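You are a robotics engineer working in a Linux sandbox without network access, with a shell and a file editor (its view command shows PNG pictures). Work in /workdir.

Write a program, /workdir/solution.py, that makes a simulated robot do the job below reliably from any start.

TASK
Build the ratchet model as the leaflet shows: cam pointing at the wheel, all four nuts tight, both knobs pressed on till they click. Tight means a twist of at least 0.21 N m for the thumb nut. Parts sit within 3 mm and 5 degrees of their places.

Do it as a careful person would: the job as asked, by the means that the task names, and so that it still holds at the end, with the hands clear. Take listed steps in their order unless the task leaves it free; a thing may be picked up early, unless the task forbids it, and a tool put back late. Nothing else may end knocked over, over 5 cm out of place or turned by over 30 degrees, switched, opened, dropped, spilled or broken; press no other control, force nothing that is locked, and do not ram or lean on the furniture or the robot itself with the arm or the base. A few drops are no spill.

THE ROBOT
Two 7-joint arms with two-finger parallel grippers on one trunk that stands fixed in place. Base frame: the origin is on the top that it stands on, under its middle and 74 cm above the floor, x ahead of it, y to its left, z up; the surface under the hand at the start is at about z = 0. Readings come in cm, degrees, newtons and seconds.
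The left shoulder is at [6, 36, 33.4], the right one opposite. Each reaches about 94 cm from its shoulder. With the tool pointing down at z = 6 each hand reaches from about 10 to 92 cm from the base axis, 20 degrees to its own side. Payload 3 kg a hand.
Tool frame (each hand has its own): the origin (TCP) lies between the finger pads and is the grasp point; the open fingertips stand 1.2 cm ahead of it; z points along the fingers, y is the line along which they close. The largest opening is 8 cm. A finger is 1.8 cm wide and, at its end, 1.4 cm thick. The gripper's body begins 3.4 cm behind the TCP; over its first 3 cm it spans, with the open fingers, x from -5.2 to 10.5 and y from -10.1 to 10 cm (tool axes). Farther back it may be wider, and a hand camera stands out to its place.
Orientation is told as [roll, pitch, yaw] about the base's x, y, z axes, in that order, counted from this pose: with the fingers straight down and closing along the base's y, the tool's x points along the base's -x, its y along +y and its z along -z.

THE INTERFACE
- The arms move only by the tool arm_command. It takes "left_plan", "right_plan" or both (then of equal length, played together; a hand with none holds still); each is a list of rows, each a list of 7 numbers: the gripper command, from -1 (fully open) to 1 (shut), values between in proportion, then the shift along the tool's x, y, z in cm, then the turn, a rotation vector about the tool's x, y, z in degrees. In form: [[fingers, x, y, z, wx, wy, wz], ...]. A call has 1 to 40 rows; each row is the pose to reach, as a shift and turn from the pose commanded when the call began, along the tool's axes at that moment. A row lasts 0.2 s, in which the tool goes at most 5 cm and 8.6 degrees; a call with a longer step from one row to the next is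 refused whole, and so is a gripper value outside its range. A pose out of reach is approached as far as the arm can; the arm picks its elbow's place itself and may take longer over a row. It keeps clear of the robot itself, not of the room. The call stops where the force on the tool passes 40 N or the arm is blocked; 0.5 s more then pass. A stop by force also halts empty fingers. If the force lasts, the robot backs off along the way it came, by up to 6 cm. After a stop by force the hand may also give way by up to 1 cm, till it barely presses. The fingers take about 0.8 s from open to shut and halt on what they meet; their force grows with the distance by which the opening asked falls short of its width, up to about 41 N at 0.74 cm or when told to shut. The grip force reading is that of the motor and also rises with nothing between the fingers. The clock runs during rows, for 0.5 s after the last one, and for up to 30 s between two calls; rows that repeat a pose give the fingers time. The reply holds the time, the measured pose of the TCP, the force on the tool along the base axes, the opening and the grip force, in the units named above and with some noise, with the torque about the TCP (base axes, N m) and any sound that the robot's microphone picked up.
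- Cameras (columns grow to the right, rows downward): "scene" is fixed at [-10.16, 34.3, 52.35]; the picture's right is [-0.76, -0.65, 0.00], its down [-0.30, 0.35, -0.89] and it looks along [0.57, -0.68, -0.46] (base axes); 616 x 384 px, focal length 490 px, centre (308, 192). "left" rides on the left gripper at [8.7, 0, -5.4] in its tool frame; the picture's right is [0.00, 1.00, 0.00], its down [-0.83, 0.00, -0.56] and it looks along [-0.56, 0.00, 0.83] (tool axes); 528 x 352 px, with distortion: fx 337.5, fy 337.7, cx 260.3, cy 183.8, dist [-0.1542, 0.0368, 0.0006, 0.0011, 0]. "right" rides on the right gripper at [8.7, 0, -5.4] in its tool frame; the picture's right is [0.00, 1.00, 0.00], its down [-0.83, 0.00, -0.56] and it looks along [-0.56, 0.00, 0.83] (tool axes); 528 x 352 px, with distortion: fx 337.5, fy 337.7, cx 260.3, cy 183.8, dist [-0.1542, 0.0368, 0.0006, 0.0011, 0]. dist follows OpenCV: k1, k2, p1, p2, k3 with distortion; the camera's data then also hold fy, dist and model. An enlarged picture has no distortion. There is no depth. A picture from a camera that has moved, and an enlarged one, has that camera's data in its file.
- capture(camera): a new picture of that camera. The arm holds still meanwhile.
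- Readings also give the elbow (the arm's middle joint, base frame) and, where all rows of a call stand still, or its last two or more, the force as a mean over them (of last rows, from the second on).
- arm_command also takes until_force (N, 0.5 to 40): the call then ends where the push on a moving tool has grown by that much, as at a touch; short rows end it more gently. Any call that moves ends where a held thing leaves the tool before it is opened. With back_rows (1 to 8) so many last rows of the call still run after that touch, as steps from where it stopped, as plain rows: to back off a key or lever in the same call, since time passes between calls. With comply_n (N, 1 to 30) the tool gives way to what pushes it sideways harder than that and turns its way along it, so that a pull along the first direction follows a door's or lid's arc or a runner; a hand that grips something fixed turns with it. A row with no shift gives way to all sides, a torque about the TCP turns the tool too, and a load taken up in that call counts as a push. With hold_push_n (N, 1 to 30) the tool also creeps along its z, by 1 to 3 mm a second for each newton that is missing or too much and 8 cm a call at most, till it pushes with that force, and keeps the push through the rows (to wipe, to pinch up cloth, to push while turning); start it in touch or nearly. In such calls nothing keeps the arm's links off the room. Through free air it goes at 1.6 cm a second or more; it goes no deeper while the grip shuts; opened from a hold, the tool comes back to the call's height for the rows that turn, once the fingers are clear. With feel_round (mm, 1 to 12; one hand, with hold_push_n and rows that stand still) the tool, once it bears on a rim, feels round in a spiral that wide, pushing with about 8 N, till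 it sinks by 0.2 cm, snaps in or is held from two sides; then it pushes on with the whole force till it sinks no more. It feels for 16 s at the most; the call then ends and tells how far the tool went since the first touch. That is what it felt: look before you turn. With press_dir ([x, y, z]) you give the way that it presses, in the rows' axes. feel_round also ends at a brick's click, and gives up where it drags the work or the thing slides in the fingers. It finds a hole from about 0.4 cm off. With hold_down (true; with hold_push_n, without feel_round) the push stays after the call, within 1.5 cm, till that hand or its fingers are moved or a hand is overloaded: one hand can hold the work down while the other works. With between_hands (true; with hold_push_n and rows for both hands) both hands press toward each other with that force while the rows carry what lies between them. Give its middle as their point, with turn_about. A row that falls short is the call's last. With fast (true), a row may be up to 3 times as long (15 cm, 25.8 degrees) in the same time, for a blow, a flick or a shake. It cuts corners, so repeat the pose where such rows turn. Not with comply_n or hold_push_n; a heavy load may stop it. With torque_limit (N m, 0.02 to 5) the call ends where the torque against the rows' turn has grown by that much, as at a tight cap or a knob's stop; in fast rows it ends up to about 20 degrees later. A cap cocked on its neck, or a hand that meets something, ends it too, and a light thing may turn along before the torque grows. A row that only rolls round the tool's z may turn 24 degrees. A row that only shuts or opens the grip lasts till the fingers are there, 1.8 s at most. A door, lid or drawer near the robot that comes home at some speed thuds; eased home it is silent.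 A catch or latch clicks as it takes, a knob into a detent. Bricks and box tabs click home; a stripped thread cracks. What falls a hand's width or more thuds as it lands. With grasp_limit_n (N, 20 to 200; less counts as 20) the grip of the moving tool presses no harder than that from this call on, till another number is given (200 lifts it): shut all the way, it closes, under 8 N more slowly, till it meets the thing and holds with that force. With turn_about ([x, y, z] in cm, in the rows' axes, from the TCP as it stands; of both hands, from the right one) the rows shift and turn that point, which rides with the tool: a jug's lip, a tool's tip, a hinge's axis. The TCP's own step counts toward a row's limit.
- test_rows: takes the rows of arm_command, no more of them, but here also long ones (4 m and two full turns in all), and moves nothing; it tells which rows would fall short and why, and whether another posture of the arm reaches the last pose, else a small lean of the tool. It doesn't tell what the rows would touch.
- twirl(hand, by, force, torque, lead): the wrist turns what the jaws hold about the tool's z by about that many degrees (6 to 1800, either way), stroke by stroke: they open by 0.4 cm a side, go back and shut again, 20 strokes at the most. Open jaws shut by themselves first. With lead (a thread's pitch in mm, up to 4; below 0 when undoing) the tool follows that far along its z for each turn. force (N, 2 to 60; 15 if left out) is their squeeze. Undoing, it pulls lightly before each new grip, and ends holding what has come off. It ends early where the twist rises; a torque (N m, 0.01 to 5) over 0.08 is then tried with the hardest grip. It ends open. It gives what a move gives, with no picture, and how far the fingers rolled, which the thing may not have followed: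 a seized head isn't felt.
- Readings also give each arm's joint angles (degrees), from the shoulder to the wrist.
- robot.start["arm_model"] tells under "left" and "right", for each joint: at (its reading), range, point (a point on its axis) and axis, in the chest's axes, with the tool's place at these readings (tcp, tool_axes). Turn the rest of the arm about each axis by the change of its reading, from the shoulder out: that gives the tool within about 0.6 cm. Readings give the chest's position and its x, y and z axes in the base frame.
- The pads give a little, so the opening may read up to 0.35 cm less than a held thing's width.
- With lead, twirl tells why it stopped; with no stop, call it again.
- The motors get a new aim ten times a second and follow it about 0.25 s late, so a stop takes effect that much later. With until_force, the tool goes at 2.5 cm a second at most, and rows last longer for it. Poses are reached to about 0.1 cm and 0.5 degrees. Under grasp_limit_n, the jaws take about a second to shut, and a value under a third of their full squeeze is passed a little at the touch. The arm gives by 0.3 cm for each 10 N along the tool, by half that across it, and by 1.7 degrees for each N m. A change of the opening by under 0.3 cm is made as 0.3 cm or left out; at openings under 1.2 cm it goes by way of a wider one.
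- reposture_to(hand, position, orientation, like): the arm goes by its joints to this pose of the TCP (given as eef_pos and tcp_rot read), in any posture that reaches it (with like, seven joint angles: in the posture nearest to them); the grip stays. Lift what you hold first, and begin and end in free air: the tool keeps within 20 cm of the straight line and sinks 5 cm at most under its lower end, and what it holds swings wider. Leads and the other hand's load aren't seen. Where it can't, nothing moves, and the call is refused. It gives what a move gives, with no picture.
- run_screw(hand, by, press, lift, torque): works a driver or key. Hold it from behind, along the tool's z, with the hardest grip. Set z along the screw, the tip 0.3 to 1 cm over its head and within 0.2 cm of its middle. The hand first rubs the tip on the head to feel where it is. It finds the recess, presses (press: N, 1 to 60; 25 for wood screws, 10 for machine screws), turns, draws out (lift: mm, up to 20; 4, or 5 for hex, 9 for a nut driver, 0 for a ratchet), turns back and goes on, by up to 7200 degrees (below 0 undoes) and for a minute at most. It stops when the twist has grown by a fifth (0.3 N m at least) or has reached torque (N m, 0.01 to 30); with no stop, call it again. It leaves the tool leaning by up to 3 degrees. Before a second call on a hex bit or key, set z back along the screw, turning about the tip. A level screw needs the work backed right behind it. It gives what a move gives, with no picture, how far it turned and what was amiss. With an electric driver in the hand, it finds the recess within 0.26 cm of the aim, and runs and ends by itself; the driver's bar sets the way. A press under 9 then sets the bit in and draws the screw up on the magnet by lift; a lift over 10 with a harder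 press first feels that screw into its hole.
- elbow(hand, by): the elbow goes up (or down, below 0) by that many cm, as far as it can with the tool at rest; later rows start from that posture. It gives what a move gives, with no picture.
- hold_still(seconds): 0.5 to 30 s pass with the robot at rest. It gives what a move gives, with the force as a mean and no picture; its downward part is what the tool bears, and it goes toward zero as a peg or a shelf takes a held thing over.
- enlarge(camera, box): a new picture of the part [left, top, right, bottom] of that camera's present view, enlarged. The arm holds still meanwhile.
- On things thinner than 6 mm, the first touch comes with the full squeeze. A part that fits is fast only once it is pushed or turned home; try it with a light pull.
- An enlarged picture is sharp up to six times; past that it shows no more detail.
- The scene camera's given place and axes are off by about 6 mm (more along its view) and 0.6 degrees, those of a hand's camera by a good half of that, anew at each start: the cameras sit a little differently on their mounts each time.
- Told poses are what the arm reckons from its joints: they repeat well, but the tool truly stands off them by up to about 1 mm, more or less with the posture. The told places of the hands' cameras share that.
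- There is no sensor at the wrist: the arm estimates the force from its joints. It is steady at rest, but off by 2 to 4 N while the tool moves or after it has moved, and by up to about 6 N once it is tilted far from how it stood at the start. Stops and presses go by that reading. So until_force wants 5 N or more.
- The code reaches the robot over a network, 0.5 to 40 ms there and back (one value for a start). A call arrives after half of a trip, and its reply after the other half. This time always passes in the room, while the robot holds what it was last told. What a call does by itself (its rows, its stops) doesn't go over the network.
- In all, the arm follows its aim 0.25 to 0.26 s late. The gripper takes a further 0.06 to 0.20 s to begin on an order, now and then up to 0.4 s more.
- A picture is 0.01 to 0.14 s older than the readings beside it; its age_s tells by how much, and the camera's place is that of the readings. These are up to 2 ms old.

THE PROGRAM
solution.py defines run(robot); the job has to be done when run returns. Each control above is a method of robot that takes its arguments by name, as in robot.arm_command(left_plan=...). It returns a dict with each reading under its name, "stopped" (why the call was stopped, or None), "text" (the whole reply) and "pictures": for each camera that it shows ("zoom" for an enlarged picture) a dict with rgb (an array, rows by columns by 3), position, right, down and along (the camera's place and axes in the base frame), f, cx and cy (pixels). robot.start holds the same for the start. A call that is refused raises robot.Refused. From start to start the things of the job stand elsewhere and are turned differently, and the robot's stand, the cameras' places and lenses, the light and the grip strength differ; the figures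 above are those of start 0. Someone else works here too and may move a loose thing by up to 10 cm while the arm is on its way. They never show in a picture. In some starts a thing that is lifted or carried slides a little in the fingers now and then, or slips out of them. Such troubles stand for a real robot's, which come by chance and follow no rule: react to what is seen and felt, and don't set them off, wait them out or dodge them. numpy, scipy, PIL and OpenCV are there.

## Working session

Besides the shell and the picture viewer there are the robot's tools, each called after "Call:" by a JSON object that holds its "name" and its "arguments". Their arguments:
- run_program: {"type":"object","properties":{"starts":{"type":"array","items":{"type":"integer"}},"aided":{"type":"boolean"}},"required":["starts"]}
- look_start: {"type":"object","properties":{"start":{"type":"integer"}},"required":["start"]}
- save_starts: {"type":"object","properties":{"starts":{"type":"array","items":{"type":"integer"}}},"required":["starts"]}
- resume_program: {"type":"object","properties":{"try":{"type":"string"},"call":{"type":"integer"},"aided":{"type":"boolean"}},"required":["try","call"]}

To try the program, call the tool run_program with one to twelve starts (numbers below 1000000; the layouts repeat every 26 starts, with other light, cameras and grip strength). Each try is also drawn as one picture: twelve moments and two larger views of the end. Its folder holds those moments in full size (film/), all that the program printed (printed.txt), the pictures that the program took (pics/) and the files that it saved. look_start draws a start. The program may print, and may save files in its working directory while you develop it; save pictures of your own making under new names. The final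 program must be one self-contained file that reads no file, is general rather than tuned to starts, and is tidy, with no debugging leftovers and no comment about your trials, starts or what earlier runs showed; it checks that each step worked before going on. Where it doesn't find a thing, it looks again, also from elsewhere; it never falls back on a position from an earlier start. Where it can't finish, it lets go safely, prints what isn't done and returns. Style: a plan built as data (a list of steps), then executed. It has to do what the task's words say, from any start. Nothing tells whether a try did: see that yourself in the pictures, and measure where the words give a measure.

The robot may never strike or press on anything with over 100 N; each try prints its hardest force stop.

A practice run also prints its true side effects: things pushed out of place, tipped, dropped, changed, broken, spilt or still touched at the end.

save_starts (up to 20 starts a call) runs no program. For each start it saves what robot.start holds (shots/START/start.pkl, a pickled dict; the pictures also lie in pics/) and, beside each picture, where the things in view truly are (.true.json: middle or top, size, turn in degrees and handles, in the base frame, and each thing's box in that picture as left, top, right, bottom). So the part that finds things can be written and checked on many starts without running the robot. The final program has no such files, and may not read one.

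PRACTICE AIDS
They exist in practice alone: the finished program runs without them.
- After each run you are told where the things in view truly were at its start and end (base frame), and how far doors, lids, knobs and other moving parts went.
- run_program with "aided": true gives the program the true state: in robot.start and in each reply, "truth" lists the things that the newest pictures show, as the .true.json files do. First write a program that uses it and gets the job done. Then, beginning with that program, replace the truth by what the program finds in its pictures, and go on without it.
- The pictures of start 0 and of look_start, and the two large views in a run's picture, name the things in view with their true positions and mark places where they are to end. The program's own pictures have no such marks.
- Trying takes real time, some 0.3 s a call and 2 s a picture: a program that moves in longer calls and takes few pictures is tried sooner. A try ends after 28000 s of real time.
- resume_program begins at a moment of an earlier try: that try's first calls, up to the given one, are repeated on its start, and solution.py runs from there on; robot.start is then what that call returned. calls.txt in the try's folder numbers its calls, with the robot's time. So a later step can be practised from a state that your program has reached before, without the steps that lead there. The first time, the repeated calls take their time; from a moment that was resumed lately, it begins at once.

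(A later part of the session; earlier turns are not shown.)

Call:
{"name": "run_program", "arguments": {"starts": [60,61,63,64,65,67,68,69,70,71,73,74], "aided": true}}

```text
start 60: the program ran to its end; ended at 1504 s after 1172 calls; force stops 2, the hardest at 40 N; side effects: none; picture: runs/073_start60/film.png
truly, at the start (base frame, cm): ratchet model base middle [32.9, -9.8, 3.7], turned -86.0 degrees; toothed ratchet wheel middle [26.4, 10.9, 2.5], turned 77.0 degrees; green model pawl middle [19.6, -1.1, 1.1], turned -166.0 degrees; red model pawl middle [29.0, -36.9, 1.1], turned 89.0 degrees; black spring block middle [19.0, -23.0, 1.1], turned -9.0 degrees; black spring block middle [21.6, -37.4, 1.1], turned -100.0 degrees; cover spacer middle [58.9, -42.5, 1.9], turned 153.0 degrees; cover spacer middle [48.0, -43.5, 1.9], turned -60.0 degrees; cover spacer middle [56.8, -48.5, 1.9], turned 101.0 degrees; cover spacer middle [36.9, -26.0, 1.9], turned -52.0 degrees; clear model cover middle [41.2, 14.5, 1.2], turned -94.0 degrees; thumb nut middle [46.6, -17.4, 0.8], turned -130.0 degrees; thumb nut middle [30.4, -26.5, 0.8], turned 165.0 degrees; thumb nut middle [34.6, -35.9, 0.8], turned -41.0 degrees; thumb nut middle [35.6, -48.6, 0.8], turned -152.0 degrees; big purple knob middle [45.9, -8.9, 1.6], turned -52.0 degrees
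truly, at the end (base frame, cm): ratchet model base middle [32.7, -9.8, 3.7], turned -88.0 degrees; toothed ratchet wheel middle [32.6, -6.0, 5.1], turned 4.0 degrees; green model pawl middle [35.8, -12.3, 2.7], turned -88.0 degrees; red model pawl middle [29.8, -12.5, 2.7], turned -87.0 degrees; yellow selector cam middle [32.8, -12.3, 4.5], turned -88.0 degrees; black spring block middle [37.6, -11.5, 2.7], turned -88.0 degrees; black spring block middle [28.0, -11.8, 2.7], turned 92.0 degrees; cover spacer middle [26.5, -1.1, 3.5], turned 60.0 degrees; cover spacer middle [27.0, -19.0, 3.5], turned 56.0 degrees; cover spacer middle [38.5, -0.6, 3.5], turned 59.0 degrees; cover spacer middle [39.0, -18.6, 3.5], turned -7.0 degrees; clear model cover middle [32.7, -9.8, 6.5], turned -88.0 degrees; thumb nut middle [39.0, -18.6, 6.6], turned -30.0 degrees; thumb nut middle [27.0, -19.0, 6.6], turned 109.0 degrees; thumb nut middle [26.5, -1.0, 6.6], turned -107.0 degrees; thumb nut middle [38.5, -0.7, 6.6], turned 40.0 degrees
1498 DONE | 1504 CHECK ok [0.16 1.  ] | 1504 real 1383s

start 61: the program ran to its end; ended at 1598 s after 1228 calls; force stops 6, the hardest at 40 N; side effects: none; picture: runs/073_start61/film.png
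truly, at the start (base frame, cm): ratchet model base middle [27.1, -20.8, 3.7], turned 173.0 degrees; wide bronze bush middle [13.6, 5.0, 0.5], turned -83.0 degrees; toothed ratchet wheel middle [6.9, -10.5, 2.5], turned 9.0 degrees; green model pawl middle [26.0, -35.0, 1.1], turned 83.0 degrees; red model pawl middle [28.0, -47.9, 1.1], turned -117.0 degrees; yellow selector cam middle [22.6, 5.2, 2.9], turned 34.0 degrees; black spring block middle [17.4, -43.2, 1.1], turned -93.0 degrees; black spring block middle [43.3, -47.7, 1.1], turned 134.0 degrees; cover spacer middle [41.1, -55.2, 1.9], turned 2.0 degrees; cover spacer middle [52.6, -60.1, 1.9], turned 110.0 degrees; cover spacer middle [42.1, -40.3, 1.9], turned 157.0 degrees; clear model cover middle [39.5, 4.9, 1.2], turned -100.0 degrees; thumb nut middle [31.1, -35.0, 0.8], turned -24.0 degrees; thumb nut middle [40.7, -35.3, 0.8], turned 171.0 degrees; thumb nut middle [37.3, -41.8, 0.8], turned 113.0 degrees; thumb nut middle [37.6, -49.2, 0.8], turned 31.0 degrees
truly, at the end (base frame, cm): ratchet model base middle [30.3, -16.6, 3.7], turned 145.0 degrees; toothed ratchet wheel middle [33.5, -18.8, 5.1], turned 10.0 degrees; green model pawl middle [26.5, -17.6, 2.7], turned 147.0 degrees; red model pawl middle [29.9, -12.7, 2.7], turned 147.0 degrees; yellow selector cam middle [28.3, -15.2, 4.5], turned 147.0 degrees; black spring block middle [31.5, -11.7, 2.7], turned -34.0 degrees; black spring block middle [26.1, -19.6, 2.7], turned 145.0 degrees; cover spacer middle [26.4, -6.6, 3.5], turned -101.0 degrees; cover spacer middle [41.1, -16.8, 3.5], turned -106.0 degrees; cover spacer middle [34.3, -26.7, 3.5], turned -28.0 degrees; cover spacer middle [19.5, -16.5, 3.5], turned 123.0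 degrees; clear model cover middle [30.4, -16.6, 6.5], turned 145.0 degrees; thumb nut middle [19.5, -16.5, 6.6], turned 93.0 degrees; thumb nut middle [26.3, -6.6, 6.6], turned -47.0 degrees; thumb nut middle [41.1, -16.8, 6.6], turned 163.0 degrees; thumb nut middle [34.3, -26.7, 6.6], turned 30.0 degrees
1593 DONE | 1598 CHECK ok [0.11 2.  ] | 1598 real 1449s

start 63: the program ran to its end; ended at 2121 s after 1541 calls; force stops 3, the hardest at 40 N; side effects: none; picture: runs/073_start63/film.png
truly, at the start (base frame, cm): ratchet model base middle [32.5, -17.0, 3.7], turned -90.0 degrees; wide bronze bush middle [18.1, -31.5, 0.5], turned -69.0 degrees; toothed ratchet wheel middle [16.4, -8.5, 2.5], turned -53.0 degrees; green model pawl middle [18.9, -48.9, 1.1], turned 111.0 degrees; red model pawl middle [35.7, -45.9, 1.1], turned 12.0 degrees; yellow selector cam middle [14.5, 15.2, 2.9], turned -45.0 degrees; black spring block middle [34.3, -53.0, 1.1], turned -86.0 degrees; black spring block middle [18.5, -26.1, 1.1], turned -112.0 degrees; cover spacer middle [14.2, -19.8, 1.9], turned 128.0 degrees; cover spacer middle [23.3, -37.4, 1.9], turned 91.0 degrees; cover spacer middle [43.6, -21.6, 1.9], turned -67.0 degrees; cover spacer middle [25.9, -44.4, 1.9], turned -167.0 degrees; clear model cover middle [36.4, 8.8, 1.2], turned -92.0 degrees; thumb nut middle [30.0, -34.7, 0.8], turned -118.0 degrees; thumb nut middle [47.4, -40.4, 0.8], turned -60.0 degrees; thumb nut middle [37.4, -37.0, 0.8], turned -110.0 degrees
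truly, at the end (base frame, cm): ratchet model base middle [32.3, -17.0, 3.7], turned -91.0 degrees; toothed ratchet wheel middle [32.4, -13.2, 5.1], turned -177.0 degrees; green model pawl middle [35.3, -19.7, 2.7], turned -90.0 degrees; red model pawl middle [29.3, -19.6, 2.7], turned -90.0 degrees; yellow selector cam middle [32.3, -19.5, 4.5], turned -90.0 degrees; black spring block middle [27.5, -18.8, 2.7], turned 89.0 degrees; black spring block middle [37.1, -18.9, 2.7], turned -90.0 degrees; cover spacer middle [26.2, -25.9, 3.5], turned -74.0 degrees; cover spacer middle [38.5, -8.2, 3.5], turned 71.0 degrees; cover spacer middle [38.2, -26.1, 3.5], turned 35.0 degrees; cover spacer middle [26.5, -7.9, 3.5], turned -153.0 degrees; clear model cover middle [32.3, -17.0, 6.5], turned -91.0 degrees; thumb nut middle [26.5, -7.9, 6.6], turned -167.0 degrees; thumb nut middle [26.2, -25.9, 6.6], turned 154.0 degrees; thumb nut middle [38.2, -26.1, 6.6], turned 170.0 degrees; thumb nut middle [38.5, -8.1, 6.6], turned 55.0 degrees
226 put the bush on the main post: the thumb nut slipped out of the fingers | 524 put the cam between the pawls, pointing at the wheel: the cam stands otherwise than was thought | 848 put the spacer on stud 3: the spacer slipped out of the fingers | 1789 put the thumb nut on stud 4: the thumb nut slipped out of the fingers | 2116 DONE | 2120 CHECK ok [0.1 1. ] | 2120 real 1870s

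start 64: the program ran to its end; ended at 1664 s after 1346 calls; force stops 2, the hardest at 40 N; side effects: none; picture: runs/073_start64/film.png
truly, at the start (base frame, cm): ratchet model base middle [29.7, -31.0, 3.7], turned -98.0 degrees; toothed ratchet wheel middle [26.2, -3.1, 2.5], turned 8.0 degrees; green model pawl middle [47.7, -54.5, 1.1], turned -1.0 degrees; red model pawl middle [25.7, -63.6, 1.1], turned -94.0 degrees; yellow selector cam middle [28.5, 5.6, 2.9], turned -55.0 degrees; black spring block middle [22.0, -54.1, 1.1], turned -157.0 degrees; black spring block middle [41.1, -56.7, 1.1], turned -80.0 degrees; cover spacer middle [36.7, -48.1, 1.9], turned 165.0 degrees; cover spacer middle [33.3, -64.3, 1.9], turned 163.0 degrees; cover spacer middle [52.8, -62.2, 1.9], turned -163.0 degrees; clear model cover middle [42.8, -4.6, 1.2], turned -89.0 degrees; thumb nut middle [42.5, -47.7, 0.8], turned -98.0 degrees; thumb nut middle [36.2, -54.4, 0.8], turned 152.0 degrees; thumb nut middle [27.3, -53.8, 0.8], turned -113.0 degrees; thumb nut middle [18.0, -64.9, 0.8], turned 42.0 degrees; big purple knob middle [46.3, -27.4, 1.6], turned 62.0 degrees
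truly, at the end (base frame, cm): ratchet model base middle [33.7, -31.2, 3.7], turned -86.0 degrees; toothed ratchet wheel middle [33.4, -27.4, 5.1], turned -107.0 degrees; green model pawl middle [36.8, -33.5, 2.7], turned -86.0 degrees; red model pawl middle [30.8, -33.9, 2.7], turned -85.0 degrees; yellow selector cam middle [33.8, -33.6, 4.5], turned -85.0 degrees; black spring block middle [29.0, -33.2, 2.7], turned 94.0 degrees; black spring block middle [38.5, -32.6, 2.7], turned -86.0 degrees; cover spacer middle [40.3, -39.7, 3.5], turned -33.0 degrees; cover spacer middle [27.1, -22.5, 3.5], turned -137.0 degrees; cover spacer middle [28.3, -40.5, 3.5], turned 43.0 degrees; cover spacer middle [39.0, -21.8, 3.5], turned 7.0 degrees; clear model cover middle [33.6, -31.1, 6.5], turned -86.0 degrees; thumb nut middle [40.2, -39.8, 6.6], turned -82.0 degrees; thumb nut middle [27.1, -22.6, 6.6], turned -20.0 degrees; thumb nut middle [28.2, -40.5, 6.6], turned -107.0 degrees; thumb nut middle [39.1, -21.8, 6.6], turned -62.0 degrees
237 put the red pawl on its pin: the red pawl is not between the fingers | 296 put the cam between the pawls, pointing at the wheel: the cam stands otherwise than was thought | 486 make room for the spacers: reposture_to was refused: it found no way there; nothing moved | 497 make room for the spacers: reposture_to was refused: it found no way there; nothing moved | 1660 DONE | 1663 CHECK ok [0.15 1.  ] | 1663 real 1501s

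start 65: the program ran to its end; ended at 1987 s after 1564 calls; force stops 4, the hardest at 40 N; side effects: none; picture: runs/073_start65/film.png
truly, at the start (base frame, cm): ratchet model base middle [30.9, -40.0, 3.7], turned 22.0 degrees; wide bronze bush middle [28.3, -4.7, 0.5], turned 44.0 degrees; toothed ratchet wheel middle [27.3, -17.7, 2.5], turned -106.0 degrees; green model pawl middle [14.0, -63.4, 1.1], turned -28.0 degrees; red model pawl middle [15.5, -75.2, 1.1], turned -95.0 degrees; yellow selector cam middle [14.4, -16.3, 2.9], turned -24.0 degrees; black spring block middle [53.0, -72.8, 1.1], turned 136.0 degrees; black spring block middle [12.2, -51.6, 1.1], turned 54.0 degrees; cover spacer middle [49.7, -29.4, 1.9], turned -15.0 degrees; cover spacer middle [39.2, -61.5, 1.9], turned -103.0 degrees; cover spacer middle [26.5, -59.1, 1.9], turned 79.0 degrees; cover spacer middle [41.5, -57.6, 1.9], turned -109.0 degrees; clear model cover middle [42.1, -13.0, 1.2], turned -86.0 degrees; thumb nut middle [31.6, -55.8, 0.8], turned 96.0 degrees; thumb nut middle [44.9, -61.9, 0.8], turned -173.0 degrees; thumb nut middle [31.3, -63.6, 0.8], turned -70.0 degrees
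truly, at the end (base frame, cm): ratchet model base middle [37.9, -35.8, 3.7], turned 5.0 degrees; toothed ratchet wheel middle [34.1, -36.1, 5.1], turned -167.0 degrees; green model pawl middle [40.2, -32.5, 2.7], turned 5.0 degrees; red model pawl middle [40.8, -38.5, 2.7], turned 5.0 degrees; yellow selector cam middle [40.3, -35.6, 4.5], turned 7.0 degrees; black spring block middle [40.1, -40.4, 2.7], turned -175.0 degrees; black spring block middle [39.3, -30.8, 2.7], turned 6.0 degrees; cover spacer middle [46.3, -29.0, 3.5], turned 178.0 degrees; cover spacer middle [28.4, -30.7, 3.5], turned 20.0 degrees; cover spacer middle [29.5, -42.6, 3.5], turned 63.0 degrees; cover spacer middle [47.3, -41.0, 3.5], turned 168.0 degrees; clear model cover middle [38.0, -35.9, 6.5], turned 5.0 degrees; thumb nut middle [46.3, -29.0, 6.6], turned -175.0 degrees; thumb nut middle [47.4, -41.0, 6.6], turned -109.0 degrees; thumb nut middle [29.5, -42.6, 6.6], turned 2.0 degrees; thumb nut middle [28.4, -30.6, 6.6], turned -48.0 degrees
218 put the red pawl on its pin: the red pawl is not between the fingers | 329 put the cam between the pawls, pointing at the wheel: the cam stands otherwise than was thought | 643 put the spacer on stud 1: the spacer slipped out of the fingers | 821 put the spacer on stud 3: the spacer slipped out of the fingers | 1984 DONE | 1987 CHECK ok [0.16 2.  ] | 1987 real 1766s

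start 67: the program ran to its end; ended at 1732 s after 1315 calls; force stops 7, the hardest at 40 N; side effects: none; picture: runs/073_start67/film.png
truly, at the start (base frame, cm): ratchet model base middle [24.9, -9.9, 3.7], turned 5.0 degrees; wide bronze bush middle [39.2, -0.2, 0.5], turned 16.0 degrees; toothed ratchet wheel middle [12.5, 9.7, 2.5], turned 4.0 degrees; green model pawl middle [21.1, -38.9, 1.1], turned 108.0 degrees; red model pawl middle [17.5, -26.9, 1.1], turned 132.0 degrees; yellow selector cam middle [25.1, 5.9, 2.9], turned -66.0 degrees; black spring block middle [46.1, -16.9, 1.1], turned 89.0 degrees; black spring block middle [46.5, -48.7, 1.1], turned -73.0 degrees; cover spacer middle [25.3, -28.5, 1.9], turned -144.0 degrees; cover spacer middle [48.8, -36.4, 1.9], turned -67.0 degrees; cover spacer middle [22.4, -47.7, 1.9], turned -175.0 degrees; cover spacer middle [32.4, -22.8, 1.9], turned -37.0 degrees; clear model cover middle [39.3, 16.7, 1.2], turned -95.0 degrees; thumb nut middle [37.7, -27.6, 0.8], turned -139.0 degrees; thumb nut middle [46.7, -31.6, 0.8], turned 122.0 degrees; thumb nut middle [39.8, -39.2, 0.8], turned 42.0 degrees
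truly, at the end (base frame, cm): ratchet model base middle [24.1, -8.2, 3.7], turned -9.0 degrees; toothed ratchet wheel middle [20.3, -7.6, 5.1], turned 169.0 degrees; green model pawl middle [27.1, -5.7, 2.7], turned -10.0 degrees; red model pawl middle [26.2, -11.6, 2.7], turned -10.0 degrees; yellow selector cam middle [26.5, -8.6, 4.5], turned -11.0 degrees; black spring block middle [26.6, -3.8, 2.7], turned -8.0 degrees; black spring block middle [25.1, -13.2, 2.7], turned 171.0 degrees; cover spacer middle [32.0, -15.6, 3.5], turned 127.0 degrees; cover spacer middle [16.1, -0.8, 3.5], turned -91.0 degrees; cover spacer middle [14.3, -12.7, 3.5], turned 86.0 degrees; cover spacer middle [33.9, -3.8, 3.5], turned 103.0 degrees; clear model cover middle [24.0, -8.3, 6.5], turned -9.0 degrees; thumb nut middle [33.9, -3.8, 6.6], turned 23.0 degrees; thumb nut middle [32.0, -15.6, 6.6], turned -142.0 degrees; thumb nut middle [16.2, -0.9, 6.6], turned -137.0 degrees; thumb nut middle [14.2, -12.7, 6.6], turned -51.0 degrees
173 put the green pawl on its pin: the right hand fell short | 347 put the red pawl on its pin: the red pawl is not between the fingers | 1727 DONE | 1731 CHECK ok [0.14 2.  ] | 1731 real 1654s

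start 68: the program ran to its end; ended at 1516 s after 1173 calls; force stops 1, the hardest at 40 N; side effects: none; picture: runs/073_start68/film.png
truly, at the start (base frame, cm): ratchet model base middle [32.7, -6.3, 3.7], turned -91.0 degrees; wide bronze bush middle [11.3, -10.9, 0.5], turned -131.0 degrees; toothed ratchet wheel middle [14.0, 10.9, 2.5], turned -30.0 degrees; green model pawl middle [28.2, -25.4, 1.1], turned 68.0 degrees; red model pawl middle [42.6, -24.3, 1.1], turned -114.0 degrees; yellow selector cam middle [29.3, 15.7, 2.9], turned 117.0 degrees; black spring block middle [50.7, -43.4, 1.1], turned 8.0 degrees; black spring block middle [15.4, -26.9, 1.1], turned -112.0 degrees; cover spacer middle [22.3, -20.6, 1.9], turned 63.0 degrees; cover spacer middle [42.9, -48.6, 1.9], turned -63.0 degrees; cover spacer middle [59.2, -44.1, 1.9], turned -133.0 degrees; cover spacer middle [47.1, -35.3, 1.9], turned 18.0 degrees; clear model cover middle [45.8, 20.9, 1.2], turned 2.0 degrees; thumb nut middle [35.5, -23.8, 0.8], turned 33.0 degrees; thumb nut middle [36.1, -30.9, 0.8], turned 125.0 degrees; thumb nut middle [38.3, -36.9, 0.8], turned -73.0 degrees
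truly, at the end (base frame, cm): ratchet model base middle [32.6, -6.3, 3.7], turned -93.0 degrees; toothed ratchet wheel middle [32.8, -2.5, 5.1], turned -104.0 degrees; green model pawl middle [35.5, -9.0, 2.7], turned -92.0 degrees; red model pawl middle [29.5, -8.7, 2.7], turned -92.0 degrees; yellow selector cam middle [32.5, -8.7, 4.5], turned -91.0 degrees; black spring block middle [37.3, -8.3, 2.7], turned -92.0 degrees; black spring block middle [27.8, -7.9, 2.7], turned 88.0 degrees; cover spacer middle [38.2, -15.6, 3.5], turned -16.0 degrees; cover spacer middle [27.1, 2.9, 3.5], turned -62.0 degrees; cover spacer middle [26.2, -15.0, 3.5], turned 12.0 degrees; clear model cover middle [32.5, -6.2, 6.5], turned -93.0 degrees; thumb nut middle [38.2, -15.6, 6.6], turned 53.0 degrees; thumb nut middle [26.2, -15.0, 6.6], turned -127.0 degrees; thumb nut middle [27.1, 3.0, 6.6], turned 118.0 degrees; big purple knob middle [32.8, -2.5, 7.7], turned -117.0 degrees; small yellow knob middle [32.5, -9.3, 7.2], turned -149.0 degrees
1511 DONE | 1516 CHECK ok [0.14 2.  ] | 1516 real 1441s

start 69: the program ran to its end; ended at 1775 s after 1362 calls; force stops 6, the hardest at 40 N; side effects: none; picture: runs/073_start69/film.png
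truly, at the start (base frame, cm): ratchet model base middle [32.5, -42.0, 3.7], turned -90.0 degrees; wide bronze bush middle [24.0, -28.0, 0.5], turned -7.0 degrees; toothed ratchet wheel middle [21.8, -19.0, 2.5], turned 119.0 degrees; green model pawl middle [36.4, -78.7, 1.1], turned 7.0 degrees; red model pawl middle [15.1, -65.9, 1.1], turned -5.0 degrees; yellow selector cam middle [20.1, -4.8, 2.9], turned -83.0 degrees; black spring block middle [10.9, -55.2, 1.1], turned 106.0 degrees; black spring block middle [46.9, -52.9, 1.1], turned 4.0 degrees; cover spacer middle [27.8, -56.6, 1.9], turned -82.0 degrees; cover spacer middle [61.3, -70.5, 1.9], turned -132.0 degrees; cover spacer middle [20.4, -61.0, 1.9], turned 130.0 degrees; cover spacer middle [38.4, -57.3, 1.9], turned 103.0 degrees; clear model cover middle [42.7, -17.4, 1.2], turned -98.0 degrees; thumb nut middle [44.2, -57.5, 0.8], turned -174.0 degrees; thumb nut middle [29.9, -63.6, 0.8], turned -50.0 degrees; thumb nut middle [36.7, -72.5, 0.8], turned 81.0 degrees
truly, at the end (base frame, cm): ratchet model base middle [34.1, -41.4, 3.7], turned -100.0 degrees; toothed ratchet wheel middle [34.7, -37.7, 5.1], turned 64.0 degrees; green model pawl middle [36.5, -44.5, 2.7], turned -99.0 degrees; red model pawl middle [30.6, -43.4, 2.7], turned -99.0 degrees; yellow selector cam middle [33.6, -43.8, 4.5], turned -100.0 degrees; black spring block middle [38.5, -44.0, 2.7], turned -100.0 degrees; black spring block middle [29.1, -42.3, 2.7], turned 79.0 degrees; cover spacer middle [26.6, -49.2, 3.5], turned -91.0 degrees; cover spacer middle [41.6, -33.7, 3.5], turned -24.0 degrees; cover spacer middle [29.8, -31.5, 3.5], turned 1.0 degrees; cover spacer middle [38.4, -51.3, 3.5], turned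 -11.0 degrees; clear model cover middle [34.0, -41.4, 6.5], turned -100.0 degrees; thumb nut middle [38.4, -51.3, 6.6], turned -100.0 degrees; thumb nut middle [26.6, -49.2, 6.6], turned -137.0 degrees; thumb nut middle [29.8, -31.5, 6.6], turned -73.0 degrees; thumb nut middle [41.6, -33.6, 6.6], turned -52.0 degrees
335 put the cam between the pawls, pointing at the wheel: the cam stands otherwise than was thought | 1771 DONE | 1775 CHECK ok [0.1 1. ] | 1775 real 1762s

start 70: the program ran to its end; ended at 1966 s after 1509 calls; force stops 0; side effects: none; picture: runs/073_start70/film.png
truly, at the start (base frame, cm): ratchet model base middle [30.0, -36.8, 3.7], turned -93.0 degrees; wide bronze bush middle [14.5, -44.4, 0.5], turned 23.0 degrees; toothed ratchet wheel middle [7.9, -11.6, 2.5], turned -177.0 degrees; green model pawl middle [47.7, -66.5, 1.1], turned -148.0 degrees; red model pawl middle [16.7, -61.7, 1.1], turned 126.0 degrees; yellow selector cam middle [18.8, -10.3, 2.9], turned 123.0 degrees; black spring block middle [16.6, -26.6, 1.1], turned 122.0 degrees; black spring block middle [15.4, -71.1, 1.1], turned 12.0 degrees; cover spacer middle [26.8, -68.7, 1.9], turned 34.0 degrees; cover spacer middle [36.9, -61.2, 1.9], turned 91.0 degrees; cover spacer middle [22.4, -54.5, 1.9], turned 112.0 degrees; cover spacer middle [42.9, -60.5, 1.9], turned -152.0 degrees; clear model cover middle [34.1, -6.6, 1.2], turned -98.0 degrees; thumb nut middle [38.0, -54.5, 0.8], turned -42.0 degrees; thumb nut middle [31.3, -57.0, 0.8], turned 49.0 degrees; thumb nut middle [35.9, -71.4, 0.8], turned -77.0 degrees
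truly, at the end (base frame, cm): ratchet model base middle [35.6, -31.9, 3.7], turned -96.0 degrees; toothed ratchet wheel middle [36.0, -28.1, 5.1], turned 118.0 degrees; green model pawl middle [38.2, -34.8, 2.7], turned -95.0 degrees; red model pawl middle [32.3, -34.1, 2.7], turned -94.0 degrees; yellow selector cam middle [35.3, -34.3, 4.5], turned -94.0 degrees; black spring block middle [30.6, -33.2, 2.7], turned 84.0 degrees; black spring block middle [40.1, -34.1, 2.7], turned -96.0 degrees; cover spacer middle [42.5, -23.5, 3.5], turned 99.0 degrees; cover spacer middle [40.6, -41.4, 3.5], turned -112.0 degrees; cover spacer middle [28.7, -40.2, 3.5], turned 90.0 degrees; cover spacer middle [30.5, -22.3, 3.5], turned -98.0 degrees; clear model cover middle [35.5, -31.9, 6.5], turned -96.0 degrees; thumb nut middle [40.6, -41.4, 6.6], turned 50.0 degrees; thumb nut middle [28.7, -40.2, 6.6], turned -43.0 degrees; thumb nut middle [42.4, -23.5, 6.6], turned -175.0 degrees; thumb nut middle [30.5, -22.3, 6.6], turned 62.0 degrees
1962 DONE | 1965 CHECK ok [0.14 2.  ] | 1965 real 1764s

start 71: the program ran to its end; ended at 5804 s after 4647 calls; force stops 2, the hardest at 40 N; side effects: rm nut0 on the floor; picture: runs/073_start71/film.png
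truly, at the start (base frame, cm): ratchet model base middle [19.1, -3.6, 3.7], turned -177.0 degrees; wide bronze bush middle [25.7, 12.4, 0.5], turned -133.0 degrees; toothed ratchet wheel middle [16.0, 13.6, 2.5], turned 115.0 degrees; green model pawl middle [21.0, -18.9, 1.1], turned 82.0 degrees; red model pawl middle [30.4, -44.5, 1.1], turned 3.0 degrees; black spring block middle [41.8, -27.0, 1.1], turned -90.0 degrees; black spring block middle [47.1, -36.8, 1.1], turned -161.0 degrees; cover spacer middle [43.6, -12.3, 1.9], turned 91.0 degrees; cover spacer middle [60.3, -40.1, 1.9], turned -75.0 degrees; cover spacer middle [10.2, -18.7, 1.9], turned 74.0 degrees; cover spacer middle [31.8, -17.7, 1.9], turned -160.0 degrees; clear model cover middle [43.4, 13.6, 1.2], turned -87.0 degrees; thumb nut middle [26.8, -29.4, 0.8], turned -100.0 degrees; thumb nut middle [36.4, -31.2, 0.8], turned -86.0 degrees; thumb nut middle [36.8, -42.6, 0.8], turned 96.0 degrees; thumb nut middle [51.2, -43.5, 0.8], turned -58.0 degrees
truly, at the end (base frame, cm): ratchet model base middle [23.6, -6.7, 3.7], turned 166.0 degrees; toothed ratchet wheel middle [27.3, -7.6, 5.1], turned 60.0 degrees; green model pawl middle [20.4, -9.0, 2.7], turned 167.0 degrees; red model pawl middle [21.8, -3.1, 2.7], turned 168.0 degrees; yellow selector cam middle [21.3, -6.1, 4.5], turned 165.0 degrees; black spring block middle [20.8, -10.9, 2.7], turned 167.0 degrees; black spring block middle [23.0, -1.6, 2.7], turned -14.0 degrees; cover spacer middle [16.3, 1.3, 3.5], turned 33.0 degrees; cover spacer middle [31.0, -14.6, 3.5], turned -31.0 degrees; cover spacer middle [13.5, -10.4, 3.5], turned 44.0 degrees; clear model cover middle [23.7, -6.6, 6.5], turned 166.0 degrees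; thumb nut middle [13.5, -10.4, 6.6], turned 13.0 degrees; thumb nut middle [16.3, 1.3, 6.6], turned -9.0 degrees; big purple knob middle [30.8, -34.5, 1.6], turned 47.0 degrees; small yellow knob middle [47.8, -22.4, 1.1], turned -25.0 degrees; display sign middle [35.0, 33.0, 6.0], turned 0.0 degrees
e spacer on stud 3: the spacer slipped out of the fingers | 1308 put the thumb nut on stud 1: the thumb nut slipped out of the fingers | 2456 put the thumb nut on stud 4: no thumb nut was found | 2660 put the thumb nut on stud 4: no thumb nut was found | 2924 put the thumb nut on stud 4: no thumb nut was found | 3202 put the thumb nut on stud 4: the thumb nut cannot be brought to its place | 3784 put the thumb nut on stud 4: no thumb nut was found | 4011 put the thumb nut on stud 4: no thumb nut was found | 4265 put the thumb nut on stud 4: no thumb nut was found | 4555 put the thumb nut on stud 4: no thumb nut was found | 4888 put the thumb nut on stud 4: no thumb nut was found | 5189 put the thumb nut on stud 4: no thumb nut was found | 5480 put the thumb nut on stud 4: no thumb nut was found | 5804 put the thumb nut on stud 4: no thumb nut was found | 5804 GAVE UP 22 | 5804 real 4576s

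start 73: the program ran to its end; ended at 1690 s after 1337 calls; force stops 2, the hardest at 40 N; side effects: none; picture: runs/073_start73/film.png
truly, at the start (base frame, cm): ratchet model base middle [31.0, -42.9, 3.7], turned -89.0 degrees; wide bronze bush middle [26.8, -25.1, 0.5], turned -84.0 degrees; toothed ratchet wheel middle [17.4, -18.3, 2.5], turned -89.0 degrees; green model pawl middle [27.0, -76.2, 1.1], turned -74.0 degrees; red model pawl middle [24.6, -65.0, 1.1], turned 54.0 degrees; yellow selector cam middle [24.5, -8.9, 2.9], turned 69.0 degrees; black spring block middle [44.8, -71.0, 1.1], turned -151.0 degrees; cover spacer middle [56.1, -72.7, 1.9], turned -37.0 degrees; cover spacer middle [41.3, -79.2, 1.9], turned -93.0 degrees; cover spacer middle [65.2, -75.1, 1.9], turned 69.0 degrees; clear model cover middle [42.6, -17.2, 1.2], turned -93.0 degrees; thumb nut middle [42.4, -46.9, 0.8], turned 21.0 degrees; thumb nut middle [36.8, -61.3, 0.8], turned 43.0 degrees; thumb nut middle [44.7, -65.5, 0.8], turned 46.0 degrees; thumb nut middle [37.7, -70.7, 0.8], turned -47.0 degrees; big purple knob middle [45.1, -41.3, 1.6], turned -80.0 degrees
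truly, at the end (base frame, cm): ratchet model base middle [33.6, -43.5, 3.7], turned -102.0 degrees; toothed ratchet wheel middle [34.5, -39.8, 5.1], turned -105.0 degrees; green model pawl middle [36.1, -46.7, 2.7], turned -103.0 degrees; red model pawl middle [30.2, -45.4, 2.7], turned -103.0 degrees; yellow selector cam middle [33.1, -46.0, 4.5], turned -102.0 degrees; black spring block middle [38.0, -46.3, 2.7], turned -102.0 degrees; black spring block middle [28.6, -44.2, 2.7], turned 78.0 degrees; cover spacer middle [29.7, -33.5, 3.5], turned 142.0 degrees; cover spacer middle [37.6, -53.6, 3.5], turned 13.0 degrees; cover spacer middle [25.9, -51.0, 3.5], turned 22.0 degrees; cover spacer middle [41.4, -36.1, 3.5], turned 162.0 degrees; clear model cover middle [33.8, -43.5, 6.5], turned -102.0 degrees; thumb nut middle [29.7, -33.5, 6.6], turned 39.0 degrees; thumb nut middle [37.6, -53.6, 6.6], turned 38.0 degrees; thumb nut middle [41.4, -36.0, 6.6], turned 147.0 degrees; thumb nut middle [25.9, -51.0, 6.6], turned -131.0 degrees
1686 DONE | 1690 CHECK ok [0.2 1. ] | 1690 real 1594s

start 74: the program ran to its end; ended at 1625 s after 1267 calls; force stops 2, the hardest at 40 N; side effects: none; picture: runs/073_start74/film.png
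truly, at the start (base frame, cm): ratchet model base middle [34.9, -12.0, 3.7], turned -93.0 degrees; wide bronze bush middle [12.2, -5.7, 0.5], turned -155.0 degrees; toothed ratchet wheel middle [13.2, 18.7, 2.5], turned -144.0 degrees; green model pawl middle [44.8, -44.7, 1.1], turned -78.0 degrees; red model pawl middle [23.8, -27.7, 1.1], turned 21.0 degrees; yellow selector cam middle [26.2, 16.4, 2.9], turned 168.0 degrees; black spring block middle [15.4, -16.0, 1.1], turned -122.0 degrees; black spring block middle [22.0, -13.5, 1.1], turned -25.0 degrees; cover spacer middle [49.7, -46.8, 1.9], turned 180.0 degrees; cover spacer middle [57.1, -41.3, 1.9], turned 3.0 degrees; cover spacer middle [38.3, -28.2, 1.9], turned -49.0 degrees; cover spacer middle [44.2, -37.4, 1.9], turned 9.0 degrees; clear model cover middle [43.8, 14.2, 1.2], turned -90.0 degrees; thumb nut middle [31.8, -32.4, 0.8], turned -101.0 degrees; thumb nut middle [44.9, -32.8, 0.8], turned -89.0 degrees; thumb nut middle [37.2, -41.0, 0.8], turned -57.0 degrees
truly, at the end (base frame, cm): ratchet model base middle [34.7, -12.0, 3.7], turned -94.0 degrees; toothed ratchet wheel middle [35.0, -8.2, 5.1], turned 62.0 degrees; green model pawl middle [37.5, -14.8, 2.7], turned -94.0 degrees; red model pawl middle [31.5, -14.4, 2.7], turned -94.0 degrees; yellow selector cam middle [34.5, -14.4, 4.5], turned -92.0 degrees; black spring block middle [29.8, -13.5, 2.7], turned 86.0 degrees; black spring block middle [39.3, -14.1, 2.7], turned -94.0 degrees; cover spacer middle [41.3, -3.5, 3.5], turned 148.0 degrees; cover spacer middle [29.4, -2.6, 3.5], turned -139.0 degrees; cover spacer middle [40.0, -21.4, 3.5], turned 117.0 degrees; cover spacer middle [28.0, -20.5, 3.5], turned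 -31.0 degrees; clear model cover middle [34.6, -11.9, 6.5], turned -94.0 degrees; thumb nut middle [28.0, -20.5, 6.6], turned 66.0 degrees; thumb nut middle [40.0, -21.4, 6.6], turned 16.0 degrees; thumb nut middle [29.4, -2.6, 6.6], turned 159.0 degrees; thumb nut middle [41.4, -3.5, 6.6], turned 75.0 degrees
1176 put the thumb nut on stud 4: the thumb nut slipped out of the fingers | 1620 DONE | 1624 CHECK ok [0.14 2.  ] | 1624 real 1483s
```

```bash
cd /workdir; wc -l src/*.py; ls runs | tail -15; cat dev/build.py
```

```text
   114 src/1_basics.py
   179 src/2_parts.py
    75 src/3_room.py
   382 src/4_arm.py
   151 src/5_views.py
   243 src/6_fitting.py
   117 src/6_fitting_b.py
   294 src/7_scene.py
   354 src/8_planner.py
   617 src/9_job.py
  2526 total
071_start66
071_start72
072_start56
073_start60
073_start61
073_start63
073_start64
073_start65
073_start67
073_start68
073_start69
073_start70
073_start71
073_start73
073_start74
import sys,glob
# usage: build.py [extra tail file]; without: the final program
src=''.join(open(f).read() for f in sorted(glob.glob('/workdir/src/[0-9]*.py')))
open('/workdir/dev/lib.py','w').write(src+'DEBUG=None\n')
for t in sys.argv[1:]: src+='\n\n'+open(t).read()
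open('/workdir/solution.py','w').write(src)
```

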